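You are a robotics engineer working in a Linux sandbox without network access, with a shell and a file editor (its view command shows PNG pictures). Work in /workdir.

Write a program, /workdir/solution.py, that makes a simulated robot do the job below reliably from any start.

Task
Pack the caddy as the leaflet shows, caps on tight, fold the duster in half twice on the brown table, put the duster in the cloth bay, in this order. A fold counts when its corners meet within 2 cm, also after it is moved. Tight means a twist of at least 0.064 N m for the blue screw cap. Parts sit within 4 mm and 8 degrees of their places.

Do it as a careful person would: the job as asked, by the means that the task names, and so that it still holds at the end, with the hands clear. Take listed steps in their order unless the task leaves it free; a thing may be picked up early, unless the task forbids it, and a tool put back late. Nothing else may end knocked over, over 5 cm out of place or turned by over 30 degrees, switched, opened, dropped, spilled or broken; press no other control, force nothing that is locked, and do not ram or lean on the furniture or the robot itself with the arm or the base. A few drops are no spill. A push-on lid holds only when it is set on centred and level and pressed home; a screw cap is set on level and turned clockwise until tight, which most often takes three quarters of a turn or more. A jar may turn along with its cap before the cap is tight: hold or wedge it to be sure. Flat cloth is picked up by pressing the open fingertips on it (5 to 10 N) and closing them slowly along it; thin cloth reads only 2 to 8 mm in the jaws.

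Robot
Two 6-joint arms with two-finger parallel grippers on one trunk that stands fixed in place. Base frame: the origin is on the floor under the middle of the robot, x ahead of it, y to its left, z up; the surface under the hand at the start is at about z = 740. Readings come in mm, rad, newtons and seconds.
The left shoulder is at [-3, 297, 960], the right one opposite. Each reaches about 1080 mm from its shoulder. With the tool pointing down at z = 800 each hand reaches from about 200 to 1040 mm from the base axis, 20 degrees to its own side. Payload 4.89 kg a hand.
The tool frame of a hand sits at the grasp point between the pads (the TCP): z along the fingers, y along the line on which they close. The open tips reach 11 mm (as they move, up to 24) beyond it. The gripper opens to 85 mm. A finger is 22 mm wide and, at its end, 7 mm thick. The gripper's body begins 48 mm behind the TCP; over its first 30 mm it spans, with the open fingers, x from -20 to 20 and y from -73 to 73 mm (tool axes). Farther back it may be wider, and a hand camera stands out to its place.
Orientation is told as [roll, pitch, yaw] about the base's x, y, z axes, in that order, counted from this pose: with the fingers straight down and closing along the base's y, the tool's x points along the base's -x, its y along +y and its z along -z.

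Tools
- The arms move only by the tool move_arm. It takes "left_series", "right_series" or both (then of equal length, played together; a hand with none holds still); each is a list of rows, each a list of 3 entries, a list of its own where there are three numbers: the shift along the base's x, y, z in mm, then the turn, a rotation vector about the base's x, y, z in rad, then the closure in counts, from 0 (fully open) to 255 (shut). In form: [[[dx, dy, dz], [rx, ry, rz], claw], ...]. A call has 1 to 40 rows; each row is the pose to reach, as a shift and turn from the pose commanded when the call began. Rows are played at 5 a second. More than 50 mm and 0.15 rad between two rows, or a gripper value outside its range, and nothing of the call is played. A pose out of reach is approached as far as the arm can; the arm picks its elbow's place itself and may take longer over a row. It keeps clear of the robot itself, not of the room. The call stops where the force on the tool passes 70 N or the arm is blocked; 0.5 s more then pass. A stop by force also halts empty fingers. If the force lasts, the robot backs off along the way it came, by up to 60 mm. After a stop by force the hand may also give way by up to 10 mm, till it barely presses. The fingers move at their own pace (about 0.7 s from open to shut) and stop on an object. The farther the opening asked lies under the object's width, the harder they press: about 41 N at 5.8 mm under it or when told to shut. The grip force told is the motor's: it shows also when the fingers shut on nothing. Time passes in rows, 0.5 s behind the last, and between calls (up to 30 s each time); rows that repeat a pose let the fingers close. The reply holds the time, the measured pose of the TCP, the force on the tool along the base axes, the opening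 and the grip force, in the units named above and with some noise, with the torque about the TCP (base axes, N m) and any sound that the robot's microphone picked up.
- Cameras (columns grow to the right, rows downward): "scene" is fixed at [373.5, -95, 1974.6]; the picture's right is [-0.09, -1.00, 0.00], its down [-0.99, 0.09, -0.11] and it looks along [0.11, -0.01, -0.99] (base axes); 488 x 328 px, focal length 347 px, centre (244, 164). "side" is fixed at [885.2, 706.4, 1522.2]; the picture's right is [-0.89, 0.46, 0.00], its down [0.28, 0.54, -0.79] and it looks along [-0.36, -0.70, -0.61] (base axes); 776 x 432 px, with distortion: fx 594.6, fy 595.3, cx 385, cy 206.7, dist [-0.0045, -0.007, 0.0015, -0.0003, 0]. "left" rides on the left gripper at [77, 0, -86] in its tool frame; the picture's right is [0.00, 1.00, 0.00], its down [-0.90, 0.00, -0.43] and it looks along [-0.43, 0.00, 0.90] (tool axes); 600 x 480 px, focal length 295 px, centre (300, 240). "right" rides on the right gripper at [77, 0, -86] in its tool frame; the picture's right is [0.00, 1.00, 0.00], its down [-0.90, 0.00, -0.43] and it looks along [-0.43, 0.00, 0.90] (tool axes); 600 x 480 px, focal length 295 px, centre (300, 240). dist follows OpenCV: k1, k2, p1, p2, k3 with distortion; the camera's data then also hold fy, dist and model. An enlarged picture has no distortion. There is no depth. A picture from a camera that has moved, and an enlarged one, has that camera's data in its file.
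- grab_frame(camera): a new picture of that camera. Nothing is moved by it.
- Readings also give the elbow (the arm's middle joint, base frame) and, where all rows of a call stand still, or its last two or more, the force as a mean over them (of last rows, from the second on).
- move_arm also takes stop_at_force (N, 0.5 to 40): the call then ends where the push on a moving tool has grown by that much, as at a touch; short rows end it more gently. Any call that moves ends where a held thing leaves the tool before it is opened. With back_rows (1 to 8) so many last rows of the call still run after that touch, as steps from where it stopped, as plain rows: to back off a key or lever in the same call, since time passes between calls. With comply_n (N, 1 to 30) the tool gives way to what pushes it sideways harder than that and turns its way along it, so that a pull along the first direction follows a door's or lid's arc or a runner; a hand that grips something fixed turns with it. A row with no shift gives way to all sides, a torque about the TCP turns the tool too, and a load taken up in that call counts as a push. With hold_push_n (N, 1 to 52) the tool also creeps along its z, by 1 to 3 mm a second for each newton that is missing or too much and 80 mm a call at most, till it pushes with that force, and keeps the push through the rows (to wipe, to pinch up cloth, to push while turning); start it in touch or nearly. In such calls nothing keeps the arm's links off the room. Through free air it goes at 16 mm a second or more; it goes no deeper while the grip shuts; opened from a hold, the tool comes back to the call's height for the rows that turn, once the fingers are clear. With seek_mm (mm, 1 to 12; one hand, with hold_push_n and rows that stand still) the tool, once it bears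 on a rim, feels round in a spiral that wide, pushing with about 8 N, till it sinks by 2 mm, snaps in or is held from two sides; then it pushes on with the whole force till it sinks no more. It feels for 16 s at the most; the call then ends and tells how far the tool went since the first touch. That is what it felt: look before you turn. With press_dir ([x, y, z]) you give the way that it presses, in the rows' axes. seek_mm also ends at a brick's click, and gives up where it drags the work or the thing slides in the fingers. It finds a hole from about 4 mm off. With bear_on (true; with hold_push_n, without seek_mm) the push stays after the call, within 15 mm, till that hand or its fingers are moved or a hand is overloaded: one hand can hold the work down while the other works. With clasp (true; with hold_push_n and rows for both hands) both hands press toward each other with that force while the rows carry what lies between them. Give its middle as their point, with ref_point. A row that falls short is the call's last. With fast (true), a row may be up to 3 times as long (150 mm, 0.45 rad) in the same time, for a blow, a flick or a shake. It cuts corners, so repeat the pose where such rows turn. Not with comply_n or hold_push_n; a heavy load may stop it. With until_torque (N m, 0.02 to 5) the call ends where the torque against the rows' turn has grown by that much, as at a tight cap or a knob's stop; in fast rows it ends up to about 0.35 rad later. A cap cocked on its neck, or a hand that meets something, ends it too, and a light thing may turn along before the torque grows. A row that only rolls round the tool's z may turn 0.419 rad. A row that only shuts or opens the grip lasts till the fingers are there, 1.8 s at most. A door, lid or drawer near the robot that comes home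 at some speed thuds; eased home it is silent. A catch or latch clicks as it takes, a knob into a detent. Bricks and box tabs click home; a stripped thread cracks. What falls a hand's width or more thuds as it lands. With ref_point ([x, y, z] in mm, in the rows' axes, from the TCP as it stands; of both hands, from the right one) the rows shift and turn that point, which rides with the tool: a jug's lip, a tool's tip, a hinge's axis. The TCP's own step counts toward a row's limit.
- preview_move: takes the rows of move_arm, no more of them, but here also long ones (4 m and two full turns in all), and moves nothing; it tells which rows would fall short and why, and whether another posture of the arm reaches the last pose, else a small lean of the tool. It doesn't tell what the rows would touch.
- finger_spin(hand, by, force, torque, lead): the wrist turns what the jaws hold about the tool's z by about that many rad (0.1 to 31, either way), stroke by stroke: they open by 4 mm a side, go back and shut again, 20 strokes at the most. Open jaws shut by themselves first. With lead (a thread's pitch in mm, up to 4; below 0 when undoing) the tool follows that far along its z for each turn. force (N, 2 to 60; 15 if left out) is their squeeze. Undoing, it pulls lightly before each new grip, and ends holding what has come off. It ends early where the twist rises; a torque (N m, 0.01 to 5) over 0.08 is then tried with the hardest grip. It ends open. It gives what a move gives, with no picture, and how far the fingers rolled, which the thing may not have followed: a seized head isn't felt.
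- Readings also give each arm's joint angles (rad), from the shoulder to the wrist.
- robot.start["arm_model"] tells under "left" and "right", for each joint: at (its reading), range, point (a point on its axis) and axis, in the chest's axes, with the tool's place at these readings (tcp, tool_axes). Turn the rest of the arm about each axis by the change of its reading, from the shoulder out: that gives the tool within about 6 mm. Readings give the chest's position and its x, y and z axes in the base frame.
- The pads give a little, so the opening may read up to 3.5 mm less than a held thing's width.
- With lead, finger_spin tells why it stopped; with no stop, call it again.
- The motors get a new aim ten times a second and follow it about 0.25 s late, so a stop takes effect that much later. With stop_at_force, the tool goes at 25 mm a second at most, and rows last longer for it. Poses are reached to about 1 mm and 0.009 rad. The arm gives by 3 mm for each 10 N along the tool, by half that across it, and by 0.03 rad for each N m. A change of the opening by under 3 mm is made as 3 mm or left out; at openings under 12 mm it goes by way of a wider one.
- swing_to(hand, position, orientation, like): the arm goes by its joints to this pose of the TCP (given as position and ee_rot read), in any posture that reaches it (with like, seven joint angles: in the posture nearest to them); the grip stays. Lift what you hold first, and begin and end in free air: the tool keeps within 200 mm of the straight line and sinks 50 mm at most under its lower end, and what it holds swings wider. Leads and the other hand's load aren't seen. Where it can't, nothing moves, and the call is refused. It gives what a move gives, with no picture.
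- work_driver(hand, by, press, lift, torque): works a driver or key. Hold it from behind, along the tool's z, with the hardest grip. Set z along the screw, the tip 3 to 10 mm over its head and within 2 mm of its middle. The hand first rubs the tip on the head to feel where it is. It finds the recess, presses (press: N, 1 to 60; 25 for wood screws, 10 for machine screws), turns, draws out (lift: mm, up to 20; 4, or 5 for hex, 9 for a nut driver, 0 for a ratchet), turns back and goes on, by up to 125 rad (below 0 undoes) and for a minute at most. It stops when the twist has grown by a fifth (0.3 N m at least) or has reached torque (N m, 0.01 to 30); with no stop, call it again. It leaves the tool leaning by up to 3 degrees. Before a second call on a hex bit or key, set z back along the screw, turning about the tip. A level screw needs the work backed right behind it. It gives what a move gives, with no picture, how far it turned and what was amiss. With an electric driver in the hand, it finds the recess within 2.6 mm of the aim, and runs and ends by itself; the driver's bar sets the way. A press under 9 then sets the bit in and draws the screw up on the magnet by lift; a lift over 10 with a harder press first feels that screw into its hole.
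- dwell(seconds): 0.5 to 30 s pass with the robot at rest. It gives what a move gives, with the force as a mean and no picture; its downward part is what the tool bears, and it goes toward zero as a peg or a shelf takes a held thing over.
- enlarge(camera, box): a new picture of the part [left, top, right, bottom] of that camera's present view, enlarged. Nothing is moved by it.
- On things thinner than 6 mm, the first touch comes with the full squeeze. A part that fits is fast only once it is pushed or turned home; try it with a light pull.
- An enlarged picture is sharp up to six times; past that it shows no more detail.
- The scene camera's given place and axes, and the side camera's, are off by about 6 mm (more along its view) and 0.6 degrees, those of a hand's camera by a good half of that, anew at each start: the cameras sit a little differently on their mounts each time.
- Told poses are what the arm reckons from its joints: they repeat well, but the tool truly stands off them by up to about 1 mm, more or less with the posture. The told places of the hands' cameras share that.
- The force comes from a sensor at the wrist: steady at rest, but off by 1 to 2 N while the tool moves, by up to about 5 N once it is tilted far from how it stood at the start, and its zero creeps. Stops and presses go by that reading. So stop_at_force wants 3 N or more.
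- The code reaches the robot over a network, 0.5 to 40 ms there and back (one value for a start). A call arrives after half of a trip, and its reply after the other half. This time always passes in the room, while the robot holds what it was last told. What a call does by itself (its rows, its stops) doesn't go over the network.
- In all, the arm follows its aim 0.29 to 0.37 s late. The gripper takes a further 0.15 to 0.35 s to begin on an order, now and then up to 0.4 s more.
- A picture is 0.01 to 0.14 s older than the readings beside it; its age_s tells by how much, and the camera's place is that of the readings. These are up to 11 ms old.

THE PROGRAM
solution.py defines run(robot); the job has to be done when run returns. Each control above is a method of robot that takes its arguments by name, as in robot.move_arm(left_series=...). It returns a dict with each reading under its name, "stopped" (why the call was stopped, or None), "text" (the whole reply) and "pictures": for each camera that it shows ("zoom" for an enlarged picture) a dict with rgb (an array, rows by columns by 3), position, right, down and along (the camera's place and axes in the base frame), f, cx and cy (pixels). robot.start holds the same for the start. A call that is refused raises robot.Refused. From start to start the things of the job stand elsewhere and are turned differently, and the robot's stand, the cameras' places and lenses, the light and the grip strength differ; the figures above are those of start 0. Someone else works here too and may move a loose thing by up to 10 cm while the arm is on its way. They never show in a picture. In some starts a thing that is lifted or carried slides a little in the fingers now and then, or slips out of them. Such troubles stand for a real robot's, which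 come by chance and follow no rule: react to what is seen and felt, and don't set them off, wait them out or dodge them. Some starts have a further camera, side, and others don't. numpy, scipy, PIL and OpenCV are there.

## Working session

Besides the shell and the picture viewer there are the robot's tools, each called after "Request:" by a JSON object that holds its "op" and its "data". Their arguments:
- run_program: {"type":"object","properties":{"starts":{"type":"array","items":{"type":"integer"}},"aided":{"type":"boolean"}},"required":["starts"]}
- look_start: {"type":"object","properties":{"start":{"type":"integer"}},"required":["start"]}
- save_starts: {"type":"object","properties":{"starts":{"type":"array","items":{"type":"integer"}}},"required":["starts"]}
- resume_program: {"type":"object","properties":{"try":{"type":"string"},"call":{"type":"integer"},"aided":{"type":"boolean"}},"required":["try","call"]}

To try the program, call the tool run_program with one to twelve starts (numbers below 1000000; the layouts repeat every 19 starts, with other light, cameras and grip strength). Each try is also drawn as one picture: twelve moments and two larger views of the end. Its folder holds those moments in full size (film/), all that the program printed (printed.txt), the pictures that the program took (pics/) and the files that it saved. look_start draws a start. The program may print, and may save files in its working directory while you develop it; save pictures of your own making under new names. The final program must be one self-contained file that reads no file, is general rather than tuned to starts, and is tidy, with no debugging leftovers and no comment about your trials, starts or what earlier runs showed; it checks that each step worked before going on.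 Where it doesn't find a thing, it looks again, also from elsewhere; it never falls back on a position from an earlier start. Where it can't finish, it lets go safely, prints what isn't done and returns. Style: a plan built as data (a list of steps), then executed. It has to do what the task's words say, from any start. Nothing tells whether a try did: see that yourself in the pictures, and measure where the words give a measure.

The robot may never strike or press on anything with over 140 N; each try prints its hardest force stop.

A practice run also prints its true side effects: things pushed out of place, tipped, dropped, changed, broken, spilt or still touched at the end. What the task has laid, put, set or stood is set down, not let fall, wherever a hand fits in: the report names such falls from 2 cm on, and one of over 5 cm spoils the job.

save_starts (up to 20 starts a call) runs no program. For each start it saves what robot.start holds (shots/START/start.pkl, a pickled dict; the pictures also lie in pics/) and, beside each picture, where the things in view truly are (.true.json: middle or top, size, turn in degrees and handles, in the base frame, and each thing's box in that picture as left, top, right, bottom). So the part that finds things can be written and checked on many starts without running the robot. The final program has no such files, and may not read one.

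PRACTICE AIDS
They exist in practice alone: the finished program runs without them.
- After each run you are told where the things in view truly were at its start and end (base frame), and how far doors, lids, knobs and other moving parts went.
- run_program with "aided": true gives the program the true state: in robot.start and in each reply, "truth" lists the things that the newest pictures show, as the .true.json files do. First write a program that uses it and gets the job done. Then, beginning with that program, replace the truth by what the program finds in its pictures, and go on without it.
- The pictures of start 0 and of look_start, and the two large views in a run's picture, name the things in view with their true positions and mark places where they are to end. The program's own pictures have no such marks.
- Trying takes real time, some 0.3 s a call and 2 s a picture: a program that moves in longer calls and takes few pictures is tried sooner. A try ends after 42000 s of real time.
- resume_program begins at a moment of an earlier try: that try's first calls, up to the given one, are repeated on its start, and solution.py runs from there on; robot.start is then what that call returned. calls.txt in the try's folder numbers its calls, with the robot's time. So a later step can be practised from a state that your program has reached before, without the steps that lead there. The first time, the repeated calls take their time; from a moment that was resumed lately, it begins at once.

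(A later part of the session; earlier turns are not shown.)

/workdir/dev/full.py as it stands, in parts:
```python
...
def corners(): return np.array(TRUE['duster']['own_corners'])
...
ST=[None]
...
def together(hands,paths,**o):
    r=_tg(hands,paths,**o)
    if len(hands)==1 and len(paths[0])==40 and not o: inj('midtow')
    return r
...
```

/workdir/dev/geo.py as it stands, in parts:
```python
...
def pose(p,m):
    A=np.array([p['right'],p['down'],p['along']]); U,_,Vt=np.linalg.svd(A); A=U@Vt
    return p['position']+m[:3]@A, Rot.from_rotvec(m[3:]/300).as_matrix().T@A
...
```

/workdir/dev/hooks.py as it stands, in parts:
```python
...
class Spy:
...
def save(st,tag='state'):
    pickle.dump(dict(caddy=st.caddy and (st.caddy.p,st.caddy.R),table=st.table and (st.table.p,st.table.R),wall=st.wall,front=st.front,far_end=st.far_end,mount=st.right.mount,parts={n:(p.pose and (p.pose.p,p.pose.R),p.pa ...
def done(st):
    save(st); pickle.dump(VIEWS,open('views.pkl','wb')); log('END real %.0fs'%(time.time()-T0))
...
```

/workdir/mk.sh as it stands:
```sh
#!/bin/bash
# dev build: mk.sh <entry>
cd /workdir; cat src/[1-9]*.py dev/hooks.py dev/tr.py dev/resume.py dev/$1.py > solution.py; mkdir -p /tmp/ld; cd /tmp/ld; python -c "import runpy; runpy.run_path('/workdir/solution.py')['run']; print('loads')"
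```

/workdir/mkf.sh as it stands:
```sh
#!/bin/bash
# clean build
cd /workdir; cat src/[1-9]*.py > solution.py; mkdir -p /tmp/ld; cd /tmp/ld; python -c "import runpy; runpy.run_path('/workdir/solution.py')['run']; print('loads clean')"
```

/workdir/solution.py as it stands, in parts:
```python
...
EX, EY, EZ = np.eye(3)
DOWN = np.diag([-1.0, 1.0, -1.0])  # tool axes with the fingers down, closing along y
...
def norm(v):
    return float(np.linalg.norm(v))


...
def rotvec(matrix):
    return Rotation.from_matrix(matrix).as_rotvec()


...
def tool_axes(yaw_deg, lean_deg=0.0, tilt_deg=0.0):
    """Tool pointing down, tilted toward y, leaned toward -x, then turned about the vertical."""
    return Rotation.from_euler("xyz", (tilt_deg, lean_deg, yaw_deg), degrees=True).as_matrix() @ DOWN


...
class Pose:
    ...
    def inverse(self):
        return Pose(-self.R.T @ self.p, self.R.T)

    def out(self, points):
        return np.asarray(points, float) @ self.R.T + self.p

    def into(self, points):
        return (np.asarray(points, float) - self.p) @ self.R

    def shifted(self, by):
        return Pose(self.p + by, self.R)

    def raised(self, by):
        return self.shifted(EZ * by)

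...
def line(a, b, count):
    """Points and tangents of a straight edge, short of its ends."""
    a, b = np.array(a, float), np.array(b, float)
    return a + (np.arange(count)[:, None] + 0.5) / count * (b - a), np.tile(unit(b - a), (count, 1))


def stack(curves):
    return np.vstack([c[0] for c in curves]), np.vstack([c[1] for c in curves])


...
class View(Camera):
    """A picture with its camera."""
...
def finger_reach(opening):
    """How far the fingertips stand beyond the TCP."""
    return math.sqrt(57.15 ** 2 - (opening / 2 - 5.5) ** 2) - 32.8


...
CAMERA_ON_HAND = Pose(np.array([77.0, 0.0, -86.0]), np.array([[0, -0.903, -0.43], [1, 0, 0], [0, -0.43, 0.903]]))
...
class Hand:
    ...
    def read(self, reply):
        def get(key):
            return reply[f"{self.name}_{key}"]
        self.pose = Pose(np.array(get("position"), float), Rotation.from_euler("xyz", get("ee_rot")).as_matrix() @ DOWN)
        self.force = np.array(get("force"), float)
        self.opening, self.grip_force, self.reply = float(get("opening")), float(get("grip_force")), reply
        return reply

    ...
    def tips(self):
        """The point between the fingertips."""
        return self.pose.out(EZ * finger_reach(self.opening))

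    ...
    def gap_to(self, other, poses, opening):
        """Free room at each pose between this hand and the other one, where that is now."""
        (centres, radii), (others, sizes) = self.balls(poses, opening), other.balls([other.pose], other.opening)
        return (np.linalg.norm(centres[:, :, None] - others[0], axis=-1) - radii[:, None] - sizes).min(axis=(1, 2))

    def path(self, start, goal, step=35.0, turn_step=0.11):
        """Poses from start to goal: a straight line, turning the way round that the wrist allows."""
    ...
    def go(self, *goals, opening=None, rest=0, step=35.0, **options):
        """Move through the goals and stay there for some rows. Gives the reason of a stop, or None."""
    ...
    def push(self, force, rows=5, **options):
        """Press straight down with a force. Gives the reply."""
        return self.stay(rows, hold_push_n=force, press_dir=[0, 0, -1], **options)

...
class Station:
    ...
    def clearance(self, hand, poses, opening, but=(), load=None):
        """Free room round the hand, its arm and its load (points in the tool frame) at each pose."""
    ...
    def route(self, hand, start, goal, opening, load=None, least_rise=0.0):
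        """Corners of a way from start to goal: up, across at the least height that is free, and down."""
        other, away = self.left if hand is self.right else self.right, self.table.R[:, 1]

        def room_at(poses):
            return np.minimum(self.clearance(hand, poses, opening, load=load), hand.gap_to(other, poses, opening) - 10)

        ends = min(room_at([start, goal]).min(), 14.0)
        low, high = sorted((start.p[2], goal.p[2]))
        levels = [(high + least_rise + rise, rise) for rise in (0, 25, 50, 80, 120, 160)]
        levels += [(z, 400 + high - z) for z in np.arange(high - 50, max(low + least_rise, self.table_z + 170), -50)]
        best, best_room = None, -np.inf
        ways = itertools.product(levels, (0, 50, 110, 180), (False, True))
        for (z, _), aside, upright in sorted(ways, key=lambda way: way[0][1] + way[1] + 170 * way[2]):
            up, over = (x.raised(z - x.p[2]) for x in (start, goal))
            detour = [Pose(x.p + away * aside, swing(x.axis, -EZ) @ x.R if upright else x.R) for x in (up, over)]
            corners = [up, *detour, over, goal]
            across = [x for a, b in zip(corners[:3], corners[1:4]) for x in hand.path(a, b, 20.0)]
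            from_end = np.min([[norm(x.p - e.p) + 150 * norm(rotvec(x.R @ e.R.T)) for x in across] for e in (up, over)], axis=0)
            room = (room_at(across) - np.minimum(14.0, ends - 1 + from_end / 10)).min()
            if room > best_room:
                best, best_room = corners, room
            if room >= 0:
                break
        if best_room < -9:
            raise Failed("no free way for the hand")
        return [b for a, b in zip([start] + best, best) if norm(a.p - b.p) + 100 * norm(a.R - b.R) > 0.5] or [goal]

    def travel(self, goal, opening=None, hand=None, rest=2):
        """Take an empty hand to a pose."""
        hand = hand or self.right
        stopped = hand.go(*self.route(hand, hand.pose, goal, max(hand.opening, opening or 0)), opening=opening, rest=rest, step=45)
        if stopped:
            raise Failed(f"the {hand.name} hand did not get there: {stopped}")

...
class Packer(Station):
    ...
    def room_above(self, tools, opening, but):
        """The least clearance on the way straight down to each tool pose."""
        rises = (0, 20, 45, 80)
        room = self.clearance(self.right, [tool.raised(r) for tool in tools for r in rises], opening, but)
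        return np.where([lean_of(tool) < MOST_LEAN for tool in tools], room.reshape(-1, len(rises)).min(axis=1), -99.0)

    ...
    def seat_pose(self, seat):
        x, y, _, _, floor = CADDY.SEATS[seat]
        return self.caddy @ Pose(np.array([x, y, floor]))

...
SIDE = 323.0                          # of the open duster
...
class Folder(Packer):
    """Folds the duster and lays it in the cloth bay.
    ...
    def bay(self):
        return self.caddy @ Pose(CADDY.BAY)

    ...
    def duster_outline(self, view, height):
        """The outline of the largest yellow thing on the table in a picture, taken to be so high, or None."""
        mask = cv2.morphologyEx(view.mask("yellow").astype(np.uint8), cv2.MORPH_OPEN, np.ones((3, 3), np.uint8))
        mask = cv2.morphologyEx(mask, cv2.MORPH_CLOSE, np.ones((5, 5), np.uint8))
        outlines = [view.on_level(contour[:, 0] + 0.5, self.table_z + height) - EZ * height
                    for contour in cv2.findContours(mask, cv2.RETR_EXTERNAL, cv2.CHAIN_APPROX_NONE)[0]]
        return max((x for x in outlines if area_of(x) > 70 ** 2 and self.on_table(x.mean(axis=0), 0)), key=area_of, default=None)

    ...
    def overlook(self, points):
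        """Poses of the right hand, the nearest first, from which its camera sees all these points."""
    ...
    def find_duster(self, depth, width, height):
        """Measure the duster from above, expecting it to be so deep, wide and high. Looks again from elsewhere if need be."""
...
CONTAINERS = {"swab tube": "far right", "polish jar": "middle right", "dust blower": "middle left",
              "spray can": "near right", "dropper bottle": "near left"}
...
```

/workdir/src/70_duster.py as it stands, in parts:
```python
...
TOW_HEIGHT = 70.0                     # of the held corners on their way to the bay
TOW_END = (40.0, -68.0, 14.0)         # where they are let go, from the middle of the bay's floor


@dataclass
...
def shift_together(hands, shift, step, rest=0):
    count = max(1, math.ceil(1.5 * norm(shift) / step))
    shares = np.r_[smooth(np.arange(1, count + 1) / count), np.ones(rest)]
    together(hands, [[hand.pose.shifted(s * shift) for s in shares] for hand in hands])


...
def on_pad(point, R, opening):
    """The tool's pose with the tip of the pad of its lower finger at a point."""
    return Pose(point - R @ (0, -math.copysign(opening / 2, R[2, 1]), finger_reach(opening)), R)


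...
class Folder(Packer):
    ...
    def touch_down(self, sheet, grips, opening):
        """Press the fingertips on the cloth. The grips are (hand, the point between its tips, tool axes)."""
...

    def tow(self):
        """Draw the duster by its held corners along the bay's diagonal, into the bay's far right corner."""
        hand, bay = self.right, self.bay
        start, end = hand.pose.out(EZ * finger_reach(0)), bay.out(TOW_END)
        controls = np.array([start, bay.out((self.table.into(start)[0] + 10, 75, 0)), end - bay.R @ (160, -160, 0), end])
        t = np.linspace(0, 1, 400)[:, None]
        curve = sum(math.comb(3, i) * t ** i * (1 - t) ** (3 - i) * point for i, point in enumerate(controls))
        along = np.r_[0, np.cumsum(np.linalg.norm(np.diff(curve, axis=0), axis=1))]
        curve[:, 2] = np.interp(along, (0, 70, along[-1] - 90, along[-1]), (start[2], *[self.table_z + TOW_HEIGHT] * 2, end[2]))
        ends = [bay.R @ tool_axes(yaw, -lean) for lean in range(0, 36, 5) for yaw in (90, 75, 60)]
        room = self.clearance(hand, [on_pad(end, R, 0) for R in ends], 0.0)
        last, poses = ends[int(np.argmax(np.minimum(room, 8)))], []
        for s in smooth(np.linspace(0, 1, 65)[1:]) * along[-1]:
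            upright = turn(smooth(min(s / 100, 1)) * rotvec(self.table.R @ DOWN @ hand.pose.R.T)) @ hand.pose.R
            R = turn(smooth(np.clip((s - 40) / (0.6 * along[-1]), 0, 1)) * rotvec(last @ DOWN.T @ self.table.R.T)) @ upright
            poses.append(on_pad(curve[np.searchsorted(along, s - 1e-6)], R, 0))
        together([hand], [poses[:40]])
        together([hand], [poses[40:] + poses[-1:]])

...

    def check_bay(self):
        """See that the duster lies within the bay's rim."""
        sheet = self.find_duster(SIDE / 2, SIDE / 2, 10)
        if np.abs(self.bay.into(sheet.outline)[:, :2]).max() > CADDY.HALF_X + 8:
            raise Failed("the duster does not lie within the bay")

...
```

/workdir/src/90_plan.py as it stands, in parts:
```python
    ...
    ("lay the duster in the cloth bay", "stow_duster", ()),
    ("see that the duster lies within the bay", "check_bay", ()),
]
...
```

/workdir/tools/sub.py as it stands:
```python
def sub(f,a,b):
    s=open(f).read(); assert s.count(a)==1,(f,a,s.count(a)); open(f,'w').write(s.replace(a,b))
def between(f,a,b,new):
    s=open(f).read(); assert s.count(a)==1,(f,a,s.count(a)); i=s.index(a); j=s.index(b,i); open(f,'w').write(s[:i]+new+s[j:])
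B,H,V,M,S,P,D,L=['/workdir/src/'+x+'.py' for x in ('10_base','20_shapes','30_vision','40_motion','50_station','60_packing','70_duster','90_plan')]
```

View /workdir/runs/071_start135/film.png

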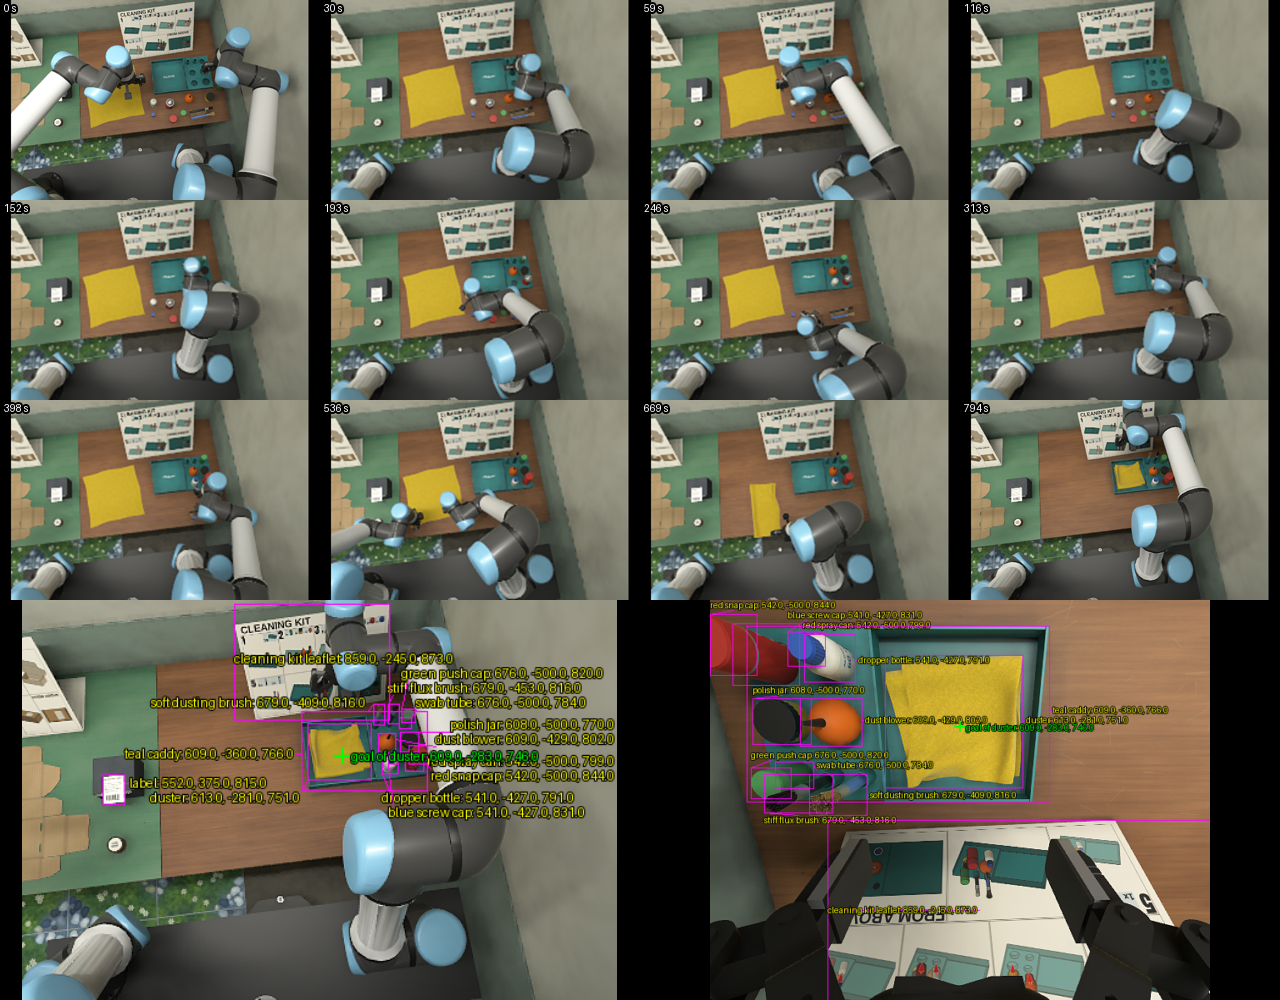

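```bash
cd /workdir; python - <<'E'
from PIL import Image, ImageDraw
import glob
def last(r,k): return sorted(glob.glob(f'runs/{r}/pics/*_right.png'))[k]
L=[last('071_start135',-2),last('071_start135',-1),last('070_start121',-1),last('071_start130',-1)]
im=Image.new('RGB',(1800,960))
for i,f in enumerate(L):
    p=Image.open(f).convert('RGB')
    if i: p=p.crop((150,20,450,260)).resize((600,480),Image.LANCZOS)
    ImageDraw.Draw(p).text((3,3),f[5:],fill=(255,255,0)); im.paste(p,(i%3*600,i//3*480))
for i,r in enumerate(('071_start128','071_start133')):
    f=sorted(glob.glob(f'runs/{r}/film/*.png'))[9]; im.paste(Image.open(f).convert('RGB').resize((600,403)),(600+600*i,480))
im.save('view/s135.png')
E
tail -16 runs/071_start135/calls.txt | tr '\n' ';'; echo; for s in 128 133; do awk '$2>470 && $2<680' runs/071_start$s/calls.txt | awk '{printf "%s:%s:%s ",$1,$2,substr($4,1,2)} END{print "\n"}'; done
```

```text
314 749.0 s move_arm;315 749.1 s grab_frame;316 754.4 s move_arm;317 754.4 s grab_frame;318 757.9 s move_arm;319 759.3 s move_arm;320 761.5 s move_arm;321 765.1 s move_arm;322 767.8 s move_arm;323 776.4 s move_arm;324 782.0 s move_arm;325 784.0 s move_arm;326 786.1 s move_arm;327 787.9 s move_arm;328 794.3 s move_arm;329 794.4 s grab_frame;
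208:478.6:mo 209:480.0:mo 210:480.0:en 211:481.3:mo 212:488.6:mo 213:490.6:mo 214:492.9:mo 215:492.9:en 216:499.7:mo 217:499.8:gr 218:499.8:en 219:501.0:mo 220:502.6:mo 221:503.7:mo 222:505.9:mo 223:511.5:mo 224:511.5:en 225:512.6:mo 226:515.1:mo 227:517.1:mo 228:518.6:mo 229:522.3:mo 230:522.3:gr 231:522.4:en 232:523.6:mo 233:525.5:mo 234:526.6:mo 235:528.8:mo 236:536.7:mo 237:536.8:en 238:538.0:mo 239:545.2:mo 240:547.3:mo 241:549.5:mo 242:549.6:en 243:549.7:gr 244:556.3:mo 245:556.3:gr 246:558.7:mo 247:560.1:mo 248:561.2:mo 249:562.1:mo 250:567.2:mo 251:567.2:gr 252:571.9:mo 253:571.9:gr 254:580.6:mo 255:587.3:mo 256:587.3:gr 257:589.4:mo 258:591.3:mo 259:594.8:mo 260:596.6:mo 261:603.3:mo 262:612.1:mo 263:613.2:mo 264:613.2:gr 265:621.9:mo 266:628.6:mo 267:628.6:gr 268:630.7:mo 269:632.6:mo 270:635.4:mo 271:640.7:mo 272:642.9:mo 273:645.8:mo 274:647.3:mo 275:653.7:mo 276:660.6:mo 277:660.6:gr 278:662.3:mo 279:662.3:gr 280:668.6:mo 281:675.3:mo 282:675.3:gr 283:677.4:mo 284:679.3:mo 

189:470.9:mo 190:470.9:en 191:479.4:mo 192:484.5:mo 193:484.5:gr 194:484.5:en 195:485.7:mo 196:487.4:mo 197:488.4:mo 198:490.7:mo 199:495.6:mo 200:495.6:en 201:496.7:mo 202:499.4:mo 203:501.5:mo 204:502.9:mo 205:506.6:mo 206:506.6:gr 207:506.7:en 208:507.9:mo 209:509.6:mo 210:510.6:mo 211:512.9:mo 212:521.6:mo 213:523.0:mo 214:523.0:en 215:524.3:mo 216:531.5:mo 217:533.6:mo 218:535.9:mo 219:535.9:en 220:543.1:mo 221:543.1:gr 222:543.1:en 223:544.1:mo 224:545.8:mo 225:546.8:mo 226:548.9:mo 227:554.2:mo 228:554.2:en 229:555.4:mo 230:557.3:mo 231:559.6:mo 232:561.0:mo 233:564.7:mo 234:564.7:gr 235:564.8:en 236:565.8:mo 237:567.6:mo 238:568.7:mo 239:571.3:mo 240:579.2:mo 241:579.3:en 242:580.5:mo 243:587.8:mo 244:589.2:mo 245:591.2:mo 246:593.5:mo 247:593.5:en 248:593.6:gr 249:600.2:mo 250:600.3:gr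 251:602.5:mo 252:603.9:mo 253:605.0:mo 254:605.8:mo 255:610.5:mo 256:610.5:gr 257:615.4:mo 258:615.4:gr 259:624.1:mo 260:625.3:mo 261:631.6:mo 262:631.6:gr 263:633.7:mo 264:635.6:mo 265:639.2:mo 266:641.1:mo 267:647.7:mo 268:655.5:mo 269:655.6:gr 270:662.9:mo 271:669.6:mo 272:669.6:gr 273:671.7:mo 274:673.5:mo 275:676.6:mo 
```

View /workdir/view/s135.png

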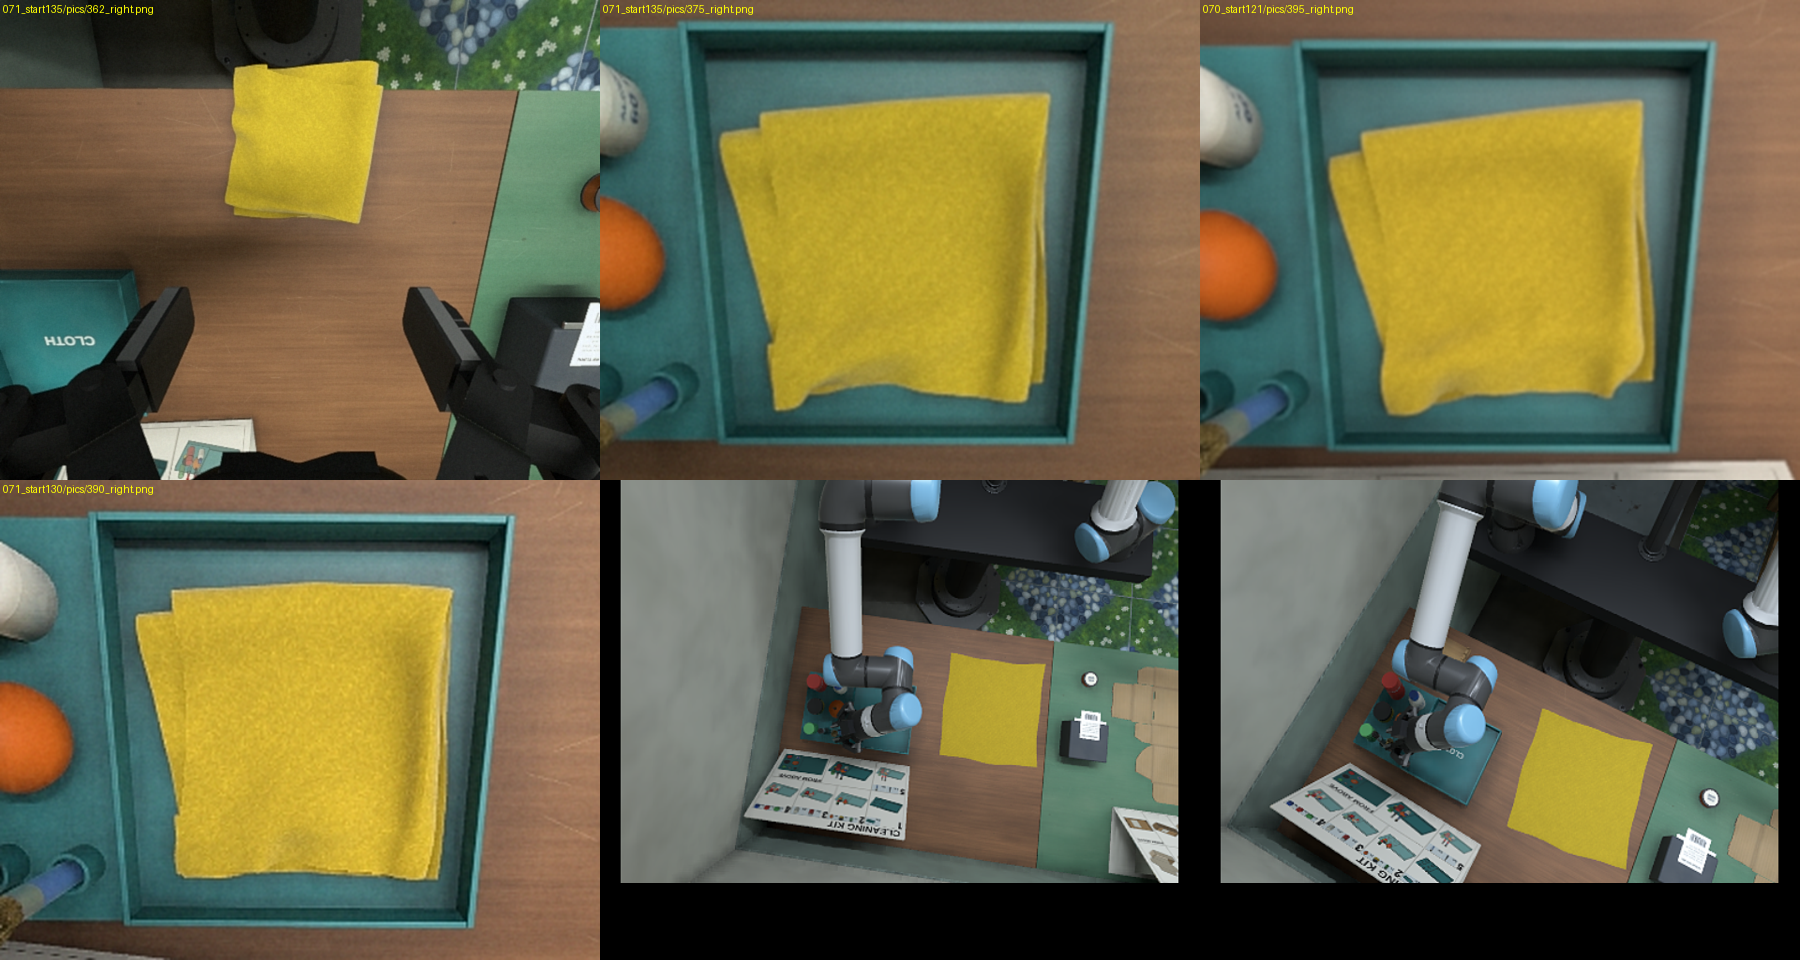

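```bash
cd /workdir; cat dev/resume.py; echo ---; cat dev/r1.py; echo ---; cat dev/r3.py; echo ---; cat dev/hooks.py; echo ---; cat dev/tr.py; cat > dev/x5.py <<'E'
import runpy,json,sys,pickle,glob,numpy as np
from PIL import Image
g=runpy.run_path('/workdir/solution.py'); globals().update({k:v for k,v in g.items() if not k.startswith('__')})
np.set_printoptions(precision=2,suppress=True,linewidth=160)
def load(f,opening=85.):
    p=json.load(open(f[:-4]+'.json')); p['rgb']=np.array(Image.open(f).convert('RGB'))
    v=View(p); return View(p,np.zeros(6),v.told@CAMERA_ON_HAND.inverse(),opening)
class O: pass
for run in ('071_start128','071_start133'):
    r=O(); r.start=pickle.load(open('/workdir/shots/0/start.pkl','rb')); st=Folder(r)
    st.caddy=st.table=Pose(np.array([709.,-360,740])); st.wall=-257; st.front=-315; st.far_end=640
    fs=sorted(glob.glob(f'/workdir/runs/{run}/pics/*.png')); i=max(k for k,f in enumerate(fs) if 'scene' in f)
    v=load(fs[i+1]); st.right.pose=v.hand; st.left.pose=Pose(np.array([420.,520,1070]),DOWN)
    o=st.duster_outline(v,1.); st.duster_at=(o.min(0)+o.max(0))/2
    u=SIDE/2+35; ring=[(-u,-u,0),(u,-u,0),(u,u,0),(-u,u,0)]
    border=stack([line(a,b,12) for a,b in zip(ring,ring[1:]+ring[:1])])[0]
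    goal=st.overlook(Pose(st.duster_at,st.table.R).out(border))[0]
    print(run,fs[i+1][-13:],'from',v.hand.p,np.degrees(rotvec(v.hand.R@DOWN.T)),'to',goal.p,np.degrees(rotvec(goal.R@DOWN.T)))
    ps=[v.hand]+st.right.path(v.hand,goal,20.)
    print(' clear',st.clearance(st.right,ps,85.),'gap',st.right.gap_to(st.left,ps,85.).min())
    try: print(len(st.route(st.right,v.hand,goal,85.)))
    except Failed as e: print(e)
E
python dev/x5.py
```

```text
def restore(robot,run,tag,cls=None):
    s=int(run.split('start')[1]); spy=Spy(robot); first=pickle.load(open(f'/workdir/shots/{s%19}/start.pkl','rb')) if s<19 else pickle.load(open(f'/workdir/runs/{run}/start.pkl','rb'))
    if 'right_position' not in robot.start: now=robot.dwell(seconds=0.5)
    else: now=robot.start
    spy.start={**first,**{k:v for k,v in now.items() if k!='pictures'}}
    st=(cls or Packer)(spy); d=pickle.load(open(f'/workdir/runs/{run}/{tag}.pkl','rb'))
    st.caddy=Pose(*d['caddy']); st.table=Pose(*d.get('table',d['caddy'])); st.wall=d['wall']; st.right.mount=d['mount']; st.front=d.get('front',-316); st.far_end=d.get('far_end',622)
    for n,(po,pk) in d['parts'].items(): st.parts[n].pose=po and Pose(*po); st.parts[n].packed=pk
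    return st
---
def run(robot):
    R,T=open('/workdir/dev/where').read().split()[:2]; lo,hi=map(int,open('/workdir/dev/where').read().split()[2:])
    st=restore(robot,R,T,Folder)
    f=f'/workdir/runs/{R}/{T.replace("state","duster")}.pkl'
    if os.path.exists(f): st.duster_at=pickle.load(open(f,'rb'))['duster_at']
    try: steps(st,PLAN[lo:hi])
    except Exception as e: log('CRASH',traceback.format_exc()); print('CRASH',repr(e)[:200])
    finally: done(st)
---
SH=[]
def shot(tag):
    st=ST[0]; r=st.robot.r; c=corners()[1]; ims=[]
    for cam,mg in(('scene',150),):
        p=FIRST['pictures'].get(cam)
        if p is None: continue
        v=View(p); mid=np.r_[c[:2]+(-70,80),755]; u=v.project(mid); hw=v.focal[0]*mg/v.camera.into(mid)[2]; a=v.height/v.width
        z=r.enlarge(camera=cam,box=[int(x) for x in(u[0]-hw,u[1]-hw*a*1.0,u[0]+hw,u[1]+hw*a*1.0)])['pictures']['zoom']['rgb']; ims.append(cv2.resize(z,(480,290)))
    im=np.vstack(ims+[cv2.resize(st.right.look().rgb,(480,384))]); im=np.ascontiguousarray(im); cv2.putText(im,tag,(5,20),0,.7,(255,0,0),2); SH.append(im); cv2.imwrite('shots.jpg',np.hstack(SH)[...,::-1])
_m3=move_upper_fingers
def move_upper_fingers(hands,tips,tools,openings):
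    if len(hands)==2: shot('down')
    r=_m3(hands,tips,tools,openings)
    if len(hands)==2: pk('opened')
    return r
_pl=Station.park_left
def pl(s):
    if SH: pk('clear'); shot('clear')
    _pl(s)
Station.park_left=pl
exec(open('/workdir/dev/r1.py').read())
FIRST=pickle.load(open('/workdir/runs/%s/start.pkl'%open('/workdir/dev/where').read().split()[0],'rb'))
globals().update(eval(open('/workdir/dev/variant').read()).get('all',{}))
---

# ======================= development hooks (not part of the final program)
import pickle, time, functools, os
np.set_printoptions(precision=2,suppress=True,linewidth=170)
TN={'dropper bottle':'dropper bottle','spray can':'red spray can','dust blower':'dust blower','polish jar':'polish jar','swab tube':'swab tube','blue cap':'blue screw cap','red cap':'red snap cap','green cap':'green push cap','blue brush':'soft dusting brush','black brush':'stiff flux brush'}
LOG=open('log.txt','w'); TRUE={}; NCALL=[0]; NOW=[0.0]; T0=time.time(); DUMP=[]
def log(*a):
    print('[%d %.0fs]'%(NCALL[0],NOW[0]),*[('%.2f'%x if isinstance(x,(float,np.floating)) else x) for x in a],file=LOG,flush=True)
class Spy:
    def __init__(s,r):
        pickle.dump(r.start,open('start.pkl','wb')); s.r=r; s.start=r.start; s.Refused=r.Refused; s.note(r.start)
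    def note(s,r):
        for t in r.get('truth') or []: TRUE[t['name']]=t
        NOW[0]=r.get('time_s',NOW[0])
    def __getattr__(s,n):
        def call(**k):
            r=getattr(s.r,n)(**k); NCALL[0]+=1; s.note(r)
            opts={a:b for a,b in k.items() if 'series' not in a and a not in('camera','box')}
            extra=[l for l in r['text'].split('\n') if l and not l.startswith(('left_','right_','chest','time_s','right joints','left joints','taken','stopped','head pan')) and 'times; it has' not in l]
            if opts or r['stopped'] or extra:
                h='left' if 'left_series' in k and 'right_series' not in k else 'right'
                log('   ',n,opts,'->',(r['stopped'] or '').replace('the force on the tool changed by as much as was asked; the commanded pose now','TOUCH')[:110],extra or '',*([np.array(r[h+'_position']),'F',np.array(r[h+'_force']),'Tz',r[h+'_wrist_torque'][2],'w',r[h+'_opening']] if h+'_position' in r else []))
            return r
        return call
def brief(x):
    if isinstance(x,Pose): return 'P(%s ax %s)'%(x.p,x.axis)
    if isinstance(x,(float,np.floating)): return '%.2f'%x
    if isinstance(x,(tuple,list)): return '('+', '.join(brief(y) for y in x[:6])+')'
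    if isinstance(x,View): return 'view'
    if isinstance(x,(Hand,Station,Lathe,Caddy,Part)): return getattr(x,'name','.')
    return str(x)[:90]
def trace(cls,*names):
    for n in names:
        def wrap(f,n=n):
            @functools.wraps(f)
            def g(*a,**k):
                t=time.process_time()
                try: r=f(*a,**k)
                except Exception as e: log(n,[x for x in a if isinstance(x,str)],'RAISED',repr(e)); raise
                nm=[x for x in a if isinstance(x,str)]; tr=TRUE.get(TN.get(nm[0])) if nm else None
                log(n,*nm,'->',brief(r),('true %s t%s'%(tr['centre'],tr['tilt']) if tr else ''),'(%.1fs)'%(time.process_time()-t) if time.process_time()-t>1 else '')
                return r
            return g
        if cls is None: globals()[n]=wrap(globals()[n])
        else: setattr(cls,n,wrap(getattr(cls,n)))
def vdict(v):
    return dict(rgb=cv2.imencode('.png',v.rgb)[1],position=v.told.p,right=v.told.R[:,0],down=v.told.R[:,1],along=v.told.R[:,2],f=v.focal[0],cx=v.centre[0],cy=v.centre[1],cam=(v.camera.p,v.camera.R),hand=v.hand and (v.hand.p,v.hand.R),w=v.opening,call=getattr(v,'call',0),corners=TRUE.get('duster',{}).get('own_corners'))
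VIEWS={}
_vi=View.__init__
def _init(s,*a,**k):
    _vi(s,*a,**k); s.call=NCALL[0]; VIEWS[s.call]=vdict(s)
View.__init__=_init
_fit=fit
def fit(views,shape,pose,freedoms,others=(),pivot=None):
    r=_fit(views,shape,pose,freedoms,others,pivot)
    if len(views)==1 and views[0].focal[0]>296:
        v=views[0]; im=(255*(v.rgb/255.)**.75).astype(np.uint8)
        for u in v.project(visible_contour(v,shape,r[0],others)[0]): cv2.circle(im,(int(u[0]),int(u[1])),1,(0,255,255),-1)
        cv2.putText(im,'q%.2f'%r[1],(5,470),0,.6,(255,255,0),2); cv2.imwrite('fit_%03d_%s.jpg'%(v.call,'c' if shape is CADDY else '%d'%getattr(shape,'shape',shape).height),im[...,::-1])
    return r
def save(st,tag='state'):
    pickle.dump(dict(caddy=st.caddy and (st.caddy.p,st.caddy.R),table=st.table and (st.table.p,st.table.R),wall=st.wall,front=st.front,far_end=st.far_end,mount=st.right.mount,parts={n:(p.pose and (p.pose.p,p.pose.R),p.packed) for n,p in st.parts.items()}),open(tag+'.pkl','wb'))
def done(st):
    save(st); pickle.dump(VIEWS,open('views.pkl','wb')); log('END real %.0fs'%(time.time()-T0))
def report(st):
    log('caddy',st.caddy.p,'yaw',math.degrees(rotvec(st.caddy.R)[2]),'wall',st.wall,'mount',st.right.mount,'true bay',TRUE.get('cloth bay',{}).get('top'))
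    for n,p in st.parts.items():
        t=TRUE.get(TN[n]); c=None if p.pose is None else p.pose.out(EZ*p.shape.height/2)
        log('  ',n,c,'err',None if c is None or not t else c-t['centre'])
---
trace(Station,'find_again','find_caddy_again'); trace(Packer,'confirm','press_on','tighten','recover','stop_over')
def wrap_after(cls,n,f):
    o=getattr(cls,n)
    def g(s,*a,**k):
        r=o(s,*a,**k); f(s,r,*a); return r
    setattr(cls,n,g)
def tru(s,n,po):
    t=TRUE.get(TN[n]); return '%s t%s'%(po.out(EZ*s.parts[n].shape.height/2)-t['centre'],t['tilt']) if t else None
wrap_after(Packer,'look_again_at_hold',lambda s,r,*a: log('   hold',s.held,brief(s.right.pose@s.hold),'err',tru(s,s.held,s.right.pose@s.hold)))
wrap_after(Station,'follow_caddy',lambda s,r,*a: log('   caddy',s.caddy.p))
wrap_after(Packer,'note_hold',lambda s,r,*a: log('   held',s.held,'w',s.right.opening,'tool',brief(s.right.pose),'hold',brief(s.hold),'err',tru(s,s.held,s.right.pose@s.hold)))
wrap_after(Packer,'lower_onto',lambda s,r,*a: log('   lowered: above',s.above(a[0])))
wrap_after(Station,'gone',lambda s,r,*a: r and log('   GONE',r))
wrap_after(Station,'caddy_in_place',lambda s,r,*a: r or log('   CADDY NOT IN PLACE'))
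wrap_after(Station,'refine',lambda s,r,*a: len(a[1])==1 and log('   refine',a[0],'score',r[1],'err',tru(s,a[0],r[0])))
_ho=hollowness
def hollowness(*a):
    r=_ho(*a); log('   hollowness',r); return r
071_start128 284_right.png from [ 625.85  106.59 1148.37] [  2.25   7.36 -34.71] to [ 688.23   47.15 1090.  ] [  6.11  19.37 -34.64]
 clear [209.88 206.75 198.53 186.95 173.74 160.62 149.23 141.22 138.19] gap 327.7841836208901
3
071_start133 286_right.png from [ 659.1    40.4  1148.46] [  5.85  18.99 -34.35] to [ 673.02   48.27 1090.  ] [  6.11  19.37 -34.64]
 clear [175.8  174.4  166.92 157.14 153.39 148.8 ] gap 415.0332854011275
3
```

Request:
{"op": "save_starts", "data": {"starts": [135,121]}}

```text
shots/135: start.pkl, pics/000_scene.true.json, pics/000_right.true.json, pics/000_left.true.json, pics/000_side.true.json
shots/121: start.pkl, pics/000_scene.true.json, pics/000_right.true.json, pics/000_left.true.json, pics/000_side.true.json
```

```bash
cd /workdir; cat > dev/x6.py <<'E'
import runpy,sys,pickle,numpy as np,multiprocessing as mp
g=runpy.run_path(sys.argv[1]); globals().update({k:v for k,v in g.items() if not k.startswith('__')})
np.set_printoptions(precision=0,suppress=True,linewidth=160)
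class O: pass
r=O(); r.start=pickle.load(open('/workdir/shots/0/start.pkl','rb'))
def one(seed):
    rng=np.random.default_rng(seed); st=Folder(r); x=rng.choice([609.,659,709,709,759]); y=rng.choice([-360.,-360,-410])
    st.caddy=st.table=Pose(np.array([x,y,740])); st.wall=-257; st.front=-315; st.far_end=640
    st.left.pose=Pose(np.array([420.,520,1070]),DOWN); at=np.array([x-70,y+430,740])+rng.normal(0,20,3)*(1,1,0); P=[]
    for side in (SIDE+30,SIDE):
        u=side/2+35; ring=[(-u,-u,0),(u,-u,0),(u,u,0),(-u,u,0)]
        border=stack([line(a,b,12) for a,b in zip(ring,ring[1:]+ring[:1])])[0]
        ps=st.overlook(Pose(at,st.table.R).out(border)); at=at+rng.normal(0,6,3)*(1,1,0)
        if not ps: return 'none'
        P.append(ps[0])
    try: st.route(st.right,P[0],P[1],85.); return 'ok'
    except Failed: return 'FAIL %s %s easy at goal+8: %s'%(P[0].p,P[1].p,st.clearance(st.right,[P[1].raised(8)],85.)>0)
import os
out=[one(s) for s in range(int(sys.argv[2]),int(sys.argv[3]))]
print(out.count('ok'),'ok',out.count('none'),'none',[o for o in out if 'FAIL' in o])
E
for k in 0 1 2 3; do OMP_NUM_THREADS=1 python dev/x6.py dev/clean_071.py $((k*40)) $((k*40+40)) & done; wait
python - <<'E'
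exec(open('/workdir/tools/sub.py').read())
sub(S,"for z in np.arange(high - 50, max(low + least_rise, self.table_z + 170), -50)]","for z in np.arange(max(low + least_rise, self.table_z + 170), high, 50)]")
E
./mkf.sh; for k in 0 1 2 3; do OMP_NUM_THREADS=1 python dev/x6.py solution.py $((k*40)) $((k*40+40)) & done; wait
```

```text
38 ok 0 none ['FAIL [ 688.   25. 1120.] [ 688.   31. 1090.] easy at goal+8: [ True]', 'FAIL [ 604.   76. 1150.] [ 686.   56. 1090.] easy at goal+8: [ True]']
32 ok 0 none ['FAIL [ 655.    3. 1150.] [ 723.  -15. 1090.] easy at goal+8: [ True]', 'FAIL [ 653.  -19. 1150.] [ 731.  -33. 1090.] easy at goal+8: [ True]', 'FAIL [ 657.   71. 1150.] [ 683.   53. 1090.] easy at goal+8: [False]', 'FAIL [ 602.  -13. 1120.] [ 599.   58. 1090.] easy at goal+8: [ True]', 'FAIL [ 632.   61. 1150.] [ 701.   32. 1090.] easy at goal+8: [False]', 'FAIL [ 560.   27. 1120.] [ 571.   80. 1090.] easy at goal+8: [ True]', 'FAIL [ 568.   30. 1120.] [ 564.   98. 1090.] easy at goal+8: [False]', 'FAIL [ 641.   18. 1150.] [ 720.    2. 1090.] easy at goal+8: [False]']
36 ok 0 none ['FAIL [ 616.   59. 1150.] [ 695.   46. 1090.] easy at goal+8: [False]', 'FAIL [ 615.   51. 1150.] [ 697.   38. 1090.] easy at goal+8: [False]', 'FAIL [ 592.    0. 1120.] [ 587.   67. 1090.] easy at goal+8: [ True]', 'FAIL [ 573.   63. 1120.] [ 581.   63. 1090.] easy at goal+8: [ True]']
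35 ok 0 none ['FAIL [ 656.   -9. 1150.] [ 723.  -11. 1090.] easy at goal+8: [False]', 'FAIL [ 624.   92. 1150.] [ 665.   76. 1090.] easy at goal+8: [False]', 'FAIL [ 611.  -23. 1120.] [ 604.   40. 1090.] easy at goal+8: [ True]', 'FAIL [ 597.   -2. 1120.] [ 596.   69. 1090.] easy at goal+8: [False]', 'FAIL [ 550.   35. 1120.] [ 541.  107. 1090.] easy at goal+8: [ True]']
loads clean
40 ok 0 none []
40 ok 0 none []
40 ok 0 none []
40 ok 0 none []
```

```bash
cd /workdir; cat > dev/x7.py <<'E'
def build(robot,s,cx,cy):
    spy=Spy(robot); first=pickle.load(open(f'/workdir/shots/{s}/start.pkl','rb')); now=robot.dwell(seconds=0.5)
    spy.start={**first,**{k:v for k,v in now.items() if k!='pictures'}}; st=Folder(spy); ST[0]=st
    st.caddy=st.table=Pose(np.array([cx,cy,740.])); st.wall=-257; st.front=-315; st.far_end=622
    for n,seat in {**CONTAINERS,'black brush':'right socket','blue brush':'left socket'}.items(): st.parts[n].pose=st.seat_pose(seat); st.parts[n].packed=True
    for n,b,h in (('green cap','swab tube',66),('red cap','spray can',83),('blue cap','dropper bottle',75)): st.parts[n].pose=st.parts[b].pose.raised(h); st.parts[n].packed=True
    st.duster_at=st.bay.p
    return st
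def state(st,tag):
    sh=st.find_duster(SIDE/2,SIDE/2,10); c=st.bay.into(corners())[[1,2,3,0]]
    print(tag,'3d %.1f'%np.linalg.norm(c[:,None]-c,axis=-1).max(),c.round().astype(int).tolist(),'mid',st.bay.into(TRUE['duster']['centre']).round(1),'seen mid',st.bay.into(sh.middle).round(1),'corner',st.bay.into(sh.far_right).round(1))
    return sh
def pat(st,point,opening,yaw,shift=None,force=7):
    h=st.right; best=None
    ps=[Pose(point-R[:,2]*finger_reach(opening),R) for lean in range(0,36,5) for y in yaw for R in [st.bay.R@tool_axes(y,-lean)]]
    room=st.room_above(ps,opening,[]); i=int(np.argmax(np.minimum(room,8))); p=ps[i]; print('  room %.0f'%room[i],'axis',p.axis)
    st.travel(p.raised(70),opening,rest=0); h.go(p.raised(8),step=20,rest=1)
    for _ in range(2): h.push(force,6)
    print('  tips z %.1f F %.1f'%(h.tips[2]-st.bay.p[2],h.force[2]))
    if shift is not None:
        n=max(3,int(norm(shift)/3)); together([h],[[h.pose.shifted(np.array(shift)*min(k/n,1)) for k in range(1,n+2)]],hold_push_n=force,press_dir=[0,0,-1])
    h.go(h.pose.raised(25),step=10); h.go(h.pose.raised(90))
def run(robot):
    s,cx,cy,code=eval(open('/workdir/dev/variant7').read())
    st=build(robot,s,cx,cy); sh=state(st,'before')
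    for c in code:
        exec(c,{**globals(),'st':st,'sh':sh,'at':lambda x,y:sh.far_right+st.bay.R@(x,y,0)+EZ*(st.bay.p[2]+8-sh.far_right[2])}); sh=state(st,c)
    done(st)
E
echo "(135,609,-360,['pat(st,at(-18,18),0,(90,75,60))','pat(st,at(-15,50),0,(90,75,60))','pat(st,at(-67,67),60,(45,),(-6,0,0))'])" > dev/variant7
cat > mk7.sh <<'E'
#!/bin/bash
cd /workdir; cat src/[1-9]*.py dev/hooks.py dev/tr.py dev/resume.py dev/full.py dev/x7.py > solution.py; mkdir -p /tmp/ld; cd /tmp/ld; python -c "import runpy; runpy.run_path('/workdir/solution.py')['run']; print('loads')"
E
chmod +x mk7.sh; ./mk7.sh
```

```text
loads
```

Request:
{"op": "resume_program", "data": {"try": "071_start135", "call": 329, "aided": true}}

```text
start 135: the program ran to its end; ended at 852 s after 28 calls; force stops 0; side effects: none; picture: runs/073_start135/film.png
truly, at the start (base frame, mm): dropper bottle middle [447.0, -169.0, 785.0], turned -148.0 degrees; red spray can middle [425.0, -260.0, 793.0], turned -79.0 degrees; dust blower middle [445.0, -377.0, 796.0], turned -66.0 degrees; polish jar middle [442.0, -506.0, 764.0], turned -73.0 degrees; swab tube middle [500.0, -574.0, 778.0], turned 102.0 degrees; soft dusting brush middle [337.0, -445.0, 759.0], turned 5.0 degrees; stiff flux brush middle [373.0, -442.0, 759.0], turned 5.0 degrees; blue screw cap middle [382.0, -158.0, 750.0], turned 176.0 degrees; red snap cap middle [341.0, -270.0, 755.0], turned -101.0 degrees; green push cap middle [371.0, -337.0, 748.0], turned -84.0 degrees; duster middle [538.0, 67.0, 741.0], its own corners [[350.0, 212.0, 742.0], [394.0, -109.0, 741.0], [715.0, -72.0, 741.0], [671.0, 249.0, 741.0]], 100% lying open; brown table top [644.0, -170.0, 740.0], turned -90.0 degrees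; cloth bay top [609.0, -283.0, 746.0], turned -90.0 degrees; teal caddy middle [609.0, -360.0, 766.0], turned -90.0 degrees; brush rest middle [355.0, -428.0, 749.0], turned -85.0 degrees
truly, at the end (base frame, mm): dropper bottle middle [541.0, -427.0, 791.0], turned -156.0 degrees; red spray can middle [542.0, -500.0, 799.0], turned -79.0 degrees; dust blower middle [609.0, -429.0, 802.0], turned -66.0 degrees; polish jar middle [608.0, -500.0, 770.0], turned -74.0 degrees; swab tube middle [676.0, -500.0, 784.0], turned 104.0 degrees; soft dusting brush middle [679.0, -409.0, 816.0], turned -81.0 degrees; stiff flux brush middle [679.0, -453.0, 816.0], turned -6.0 degrees; blue screw cap middle [541.0, -427.0, 831.0], turned 171.0 degrees; red snap cap middle [542.0, -500.0, 844.0], turned -101.0 degrees; green push cap middle [676.0, -500.0, 820.0], turned -84.0 degrees; duster middle [612.0, -282.0, 751.0], its own corners [[693.0, -359.0, 748.0], [686.0, -346.0, 747.0], [691.0, -351.0, 749.0], [682.0, -357.0, 749.0]], 27% lying open; brown table top [644.0, -170.0, 740.0], turned -90.0 degrees; cloth bay top [609.0, -283.0, 746.0], turned -90.0 degrees; cleaning kit leaflet middle [859.0, -245.0, 873.0], turned -87.0 degrees; teal caddy middle [609.0, -360.0, 766.0], turned -90.0 degrees; label middle [552.0, 375.0, 815.0], turned -90.0 degrees
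truly, parts that move: mailer right inner wall turns from 90 (shut) to 0 (open) degrees: 0 at the start, 0 to 0 on the way, 0 at the end
before 3d 22.2 [[77, -63, 2], [81, -67, 8], [75, -73, 11], [86, -70, 21]] mid [4. 2. 5.] seen mid [ 3.5 -1.1 -6. ] corner [ 86.6 -76.   -6. ]
  room 10 axis [ 0.  0. -1.]
  tips z 4.4 F 6.9
pat(st,at(-18,18),0,(90,75,60)) 3d 14.7 [[77, -63, 1], [82, -68, 3], [73, -74, 5], [87, -72, 7]] mid [4. 2. 5.] seen mid [ 2.4 -1.2 -6. ] corner [ 83.5 -75.9  -6. ]
  room 10 axis [ 0.  0. -1.]
  tips z 4.0 F 7.1
pat(st,at(-15,50),0,(90,75,60)) 3d 14.9 [[77, -63, 1], [82, -68, 3], [73, -74, 3], [87, -74, 2]] mid [4. 2. 5.] seen mid [ 3.  -0.4 -6. ] corner [ 83.3 -75.4  -6. ]
  room 10 axis [ 0.  0. -1.]
  tips z 3.7 F 7.1
pat(st,at(-67,67),60,(45,),(-6,0,0)) 3d 14.8 [[77, -63, 1], [82, -68, 3], [73, -74, 3], [84, -76, 2]] mid [3. 1. 5.] seen mid [ 0.7 -1.1 -6. ] corner [ 80.3 -77.3  -6. ]
```

```bash
cd /workdir; python - <<'E'
exec(open('/workdir/tools/sub.py').read())
sub(D,'''    def tow(self):
''','''    def tool_in_bay(self, point):
        """Tool axes that leave the right hand the most room, with its shut fingertips at a point in the bay."""
        tools = [self.bay.R @ tool_axes(yaw, -lean) for lean in range(0, 36, 5) for yaw in (90, 75, 60)]
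        room = self.clearance(self.right, [on_pad(point, R, 0) for R in tools], 0.0)
        return tools[int(np.argmax(np.minimum(room, 8)))]

    def tow(self):
''')
sub(D,'''        ends = [bay.R @ tool_axes(yaw, -lean) for lean in range(0, 36, 5) for yaw in (90, 75, 60)]
        room = self.clearance(hand, [on_pad(end, R, 0) for R in ends], 0.0)
        last, poses = ends[int(np.argmax(np.minimum(room, 8)))], []
''','''        last, poses = self.tool_in_bay(end), []
''')
sub(D,'''    def check_bay(self):
''','''    def pat_corners(self):
        """Press the duster's loose corners down, since a ripple may hold the top one up."""
        sheet = self.find_duster(SIDE / 2, SIDE / 2, 10)
        point = self.bay.out((*np.clip(self.bay.into(sheet.far_right)[:2] + PAT_INSET, -75, 75), 8))
        hands = self.touch_down(sheet, [(self.right, point, self.tool_in_bay(point + 6 * EZ))], 0.0)
        shift_together(hands, 90 * EZ, 15)

    def check_bay(self):
''')
sub(D,'''TOW_END = (40.0, -68.0, 14.0)         # where they are let go, from the middle of the bay's floor
''','''TOW_END = (40.0, -68.0, 14.0)         # where they are let go, from the middle of the bay's floor
PAT_INSET = (-18.0, 26.0)             # where they are then pressed down, from the duster's far right corner
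''')
sub(L,'''    ("see that the duster lies''','''    ("pat the duster's corners flat", "pat_corners", ()),
    ("see that the duster lies''')
E
./mk.sh full; cat dev/variant
```

```text
loads
{}
```

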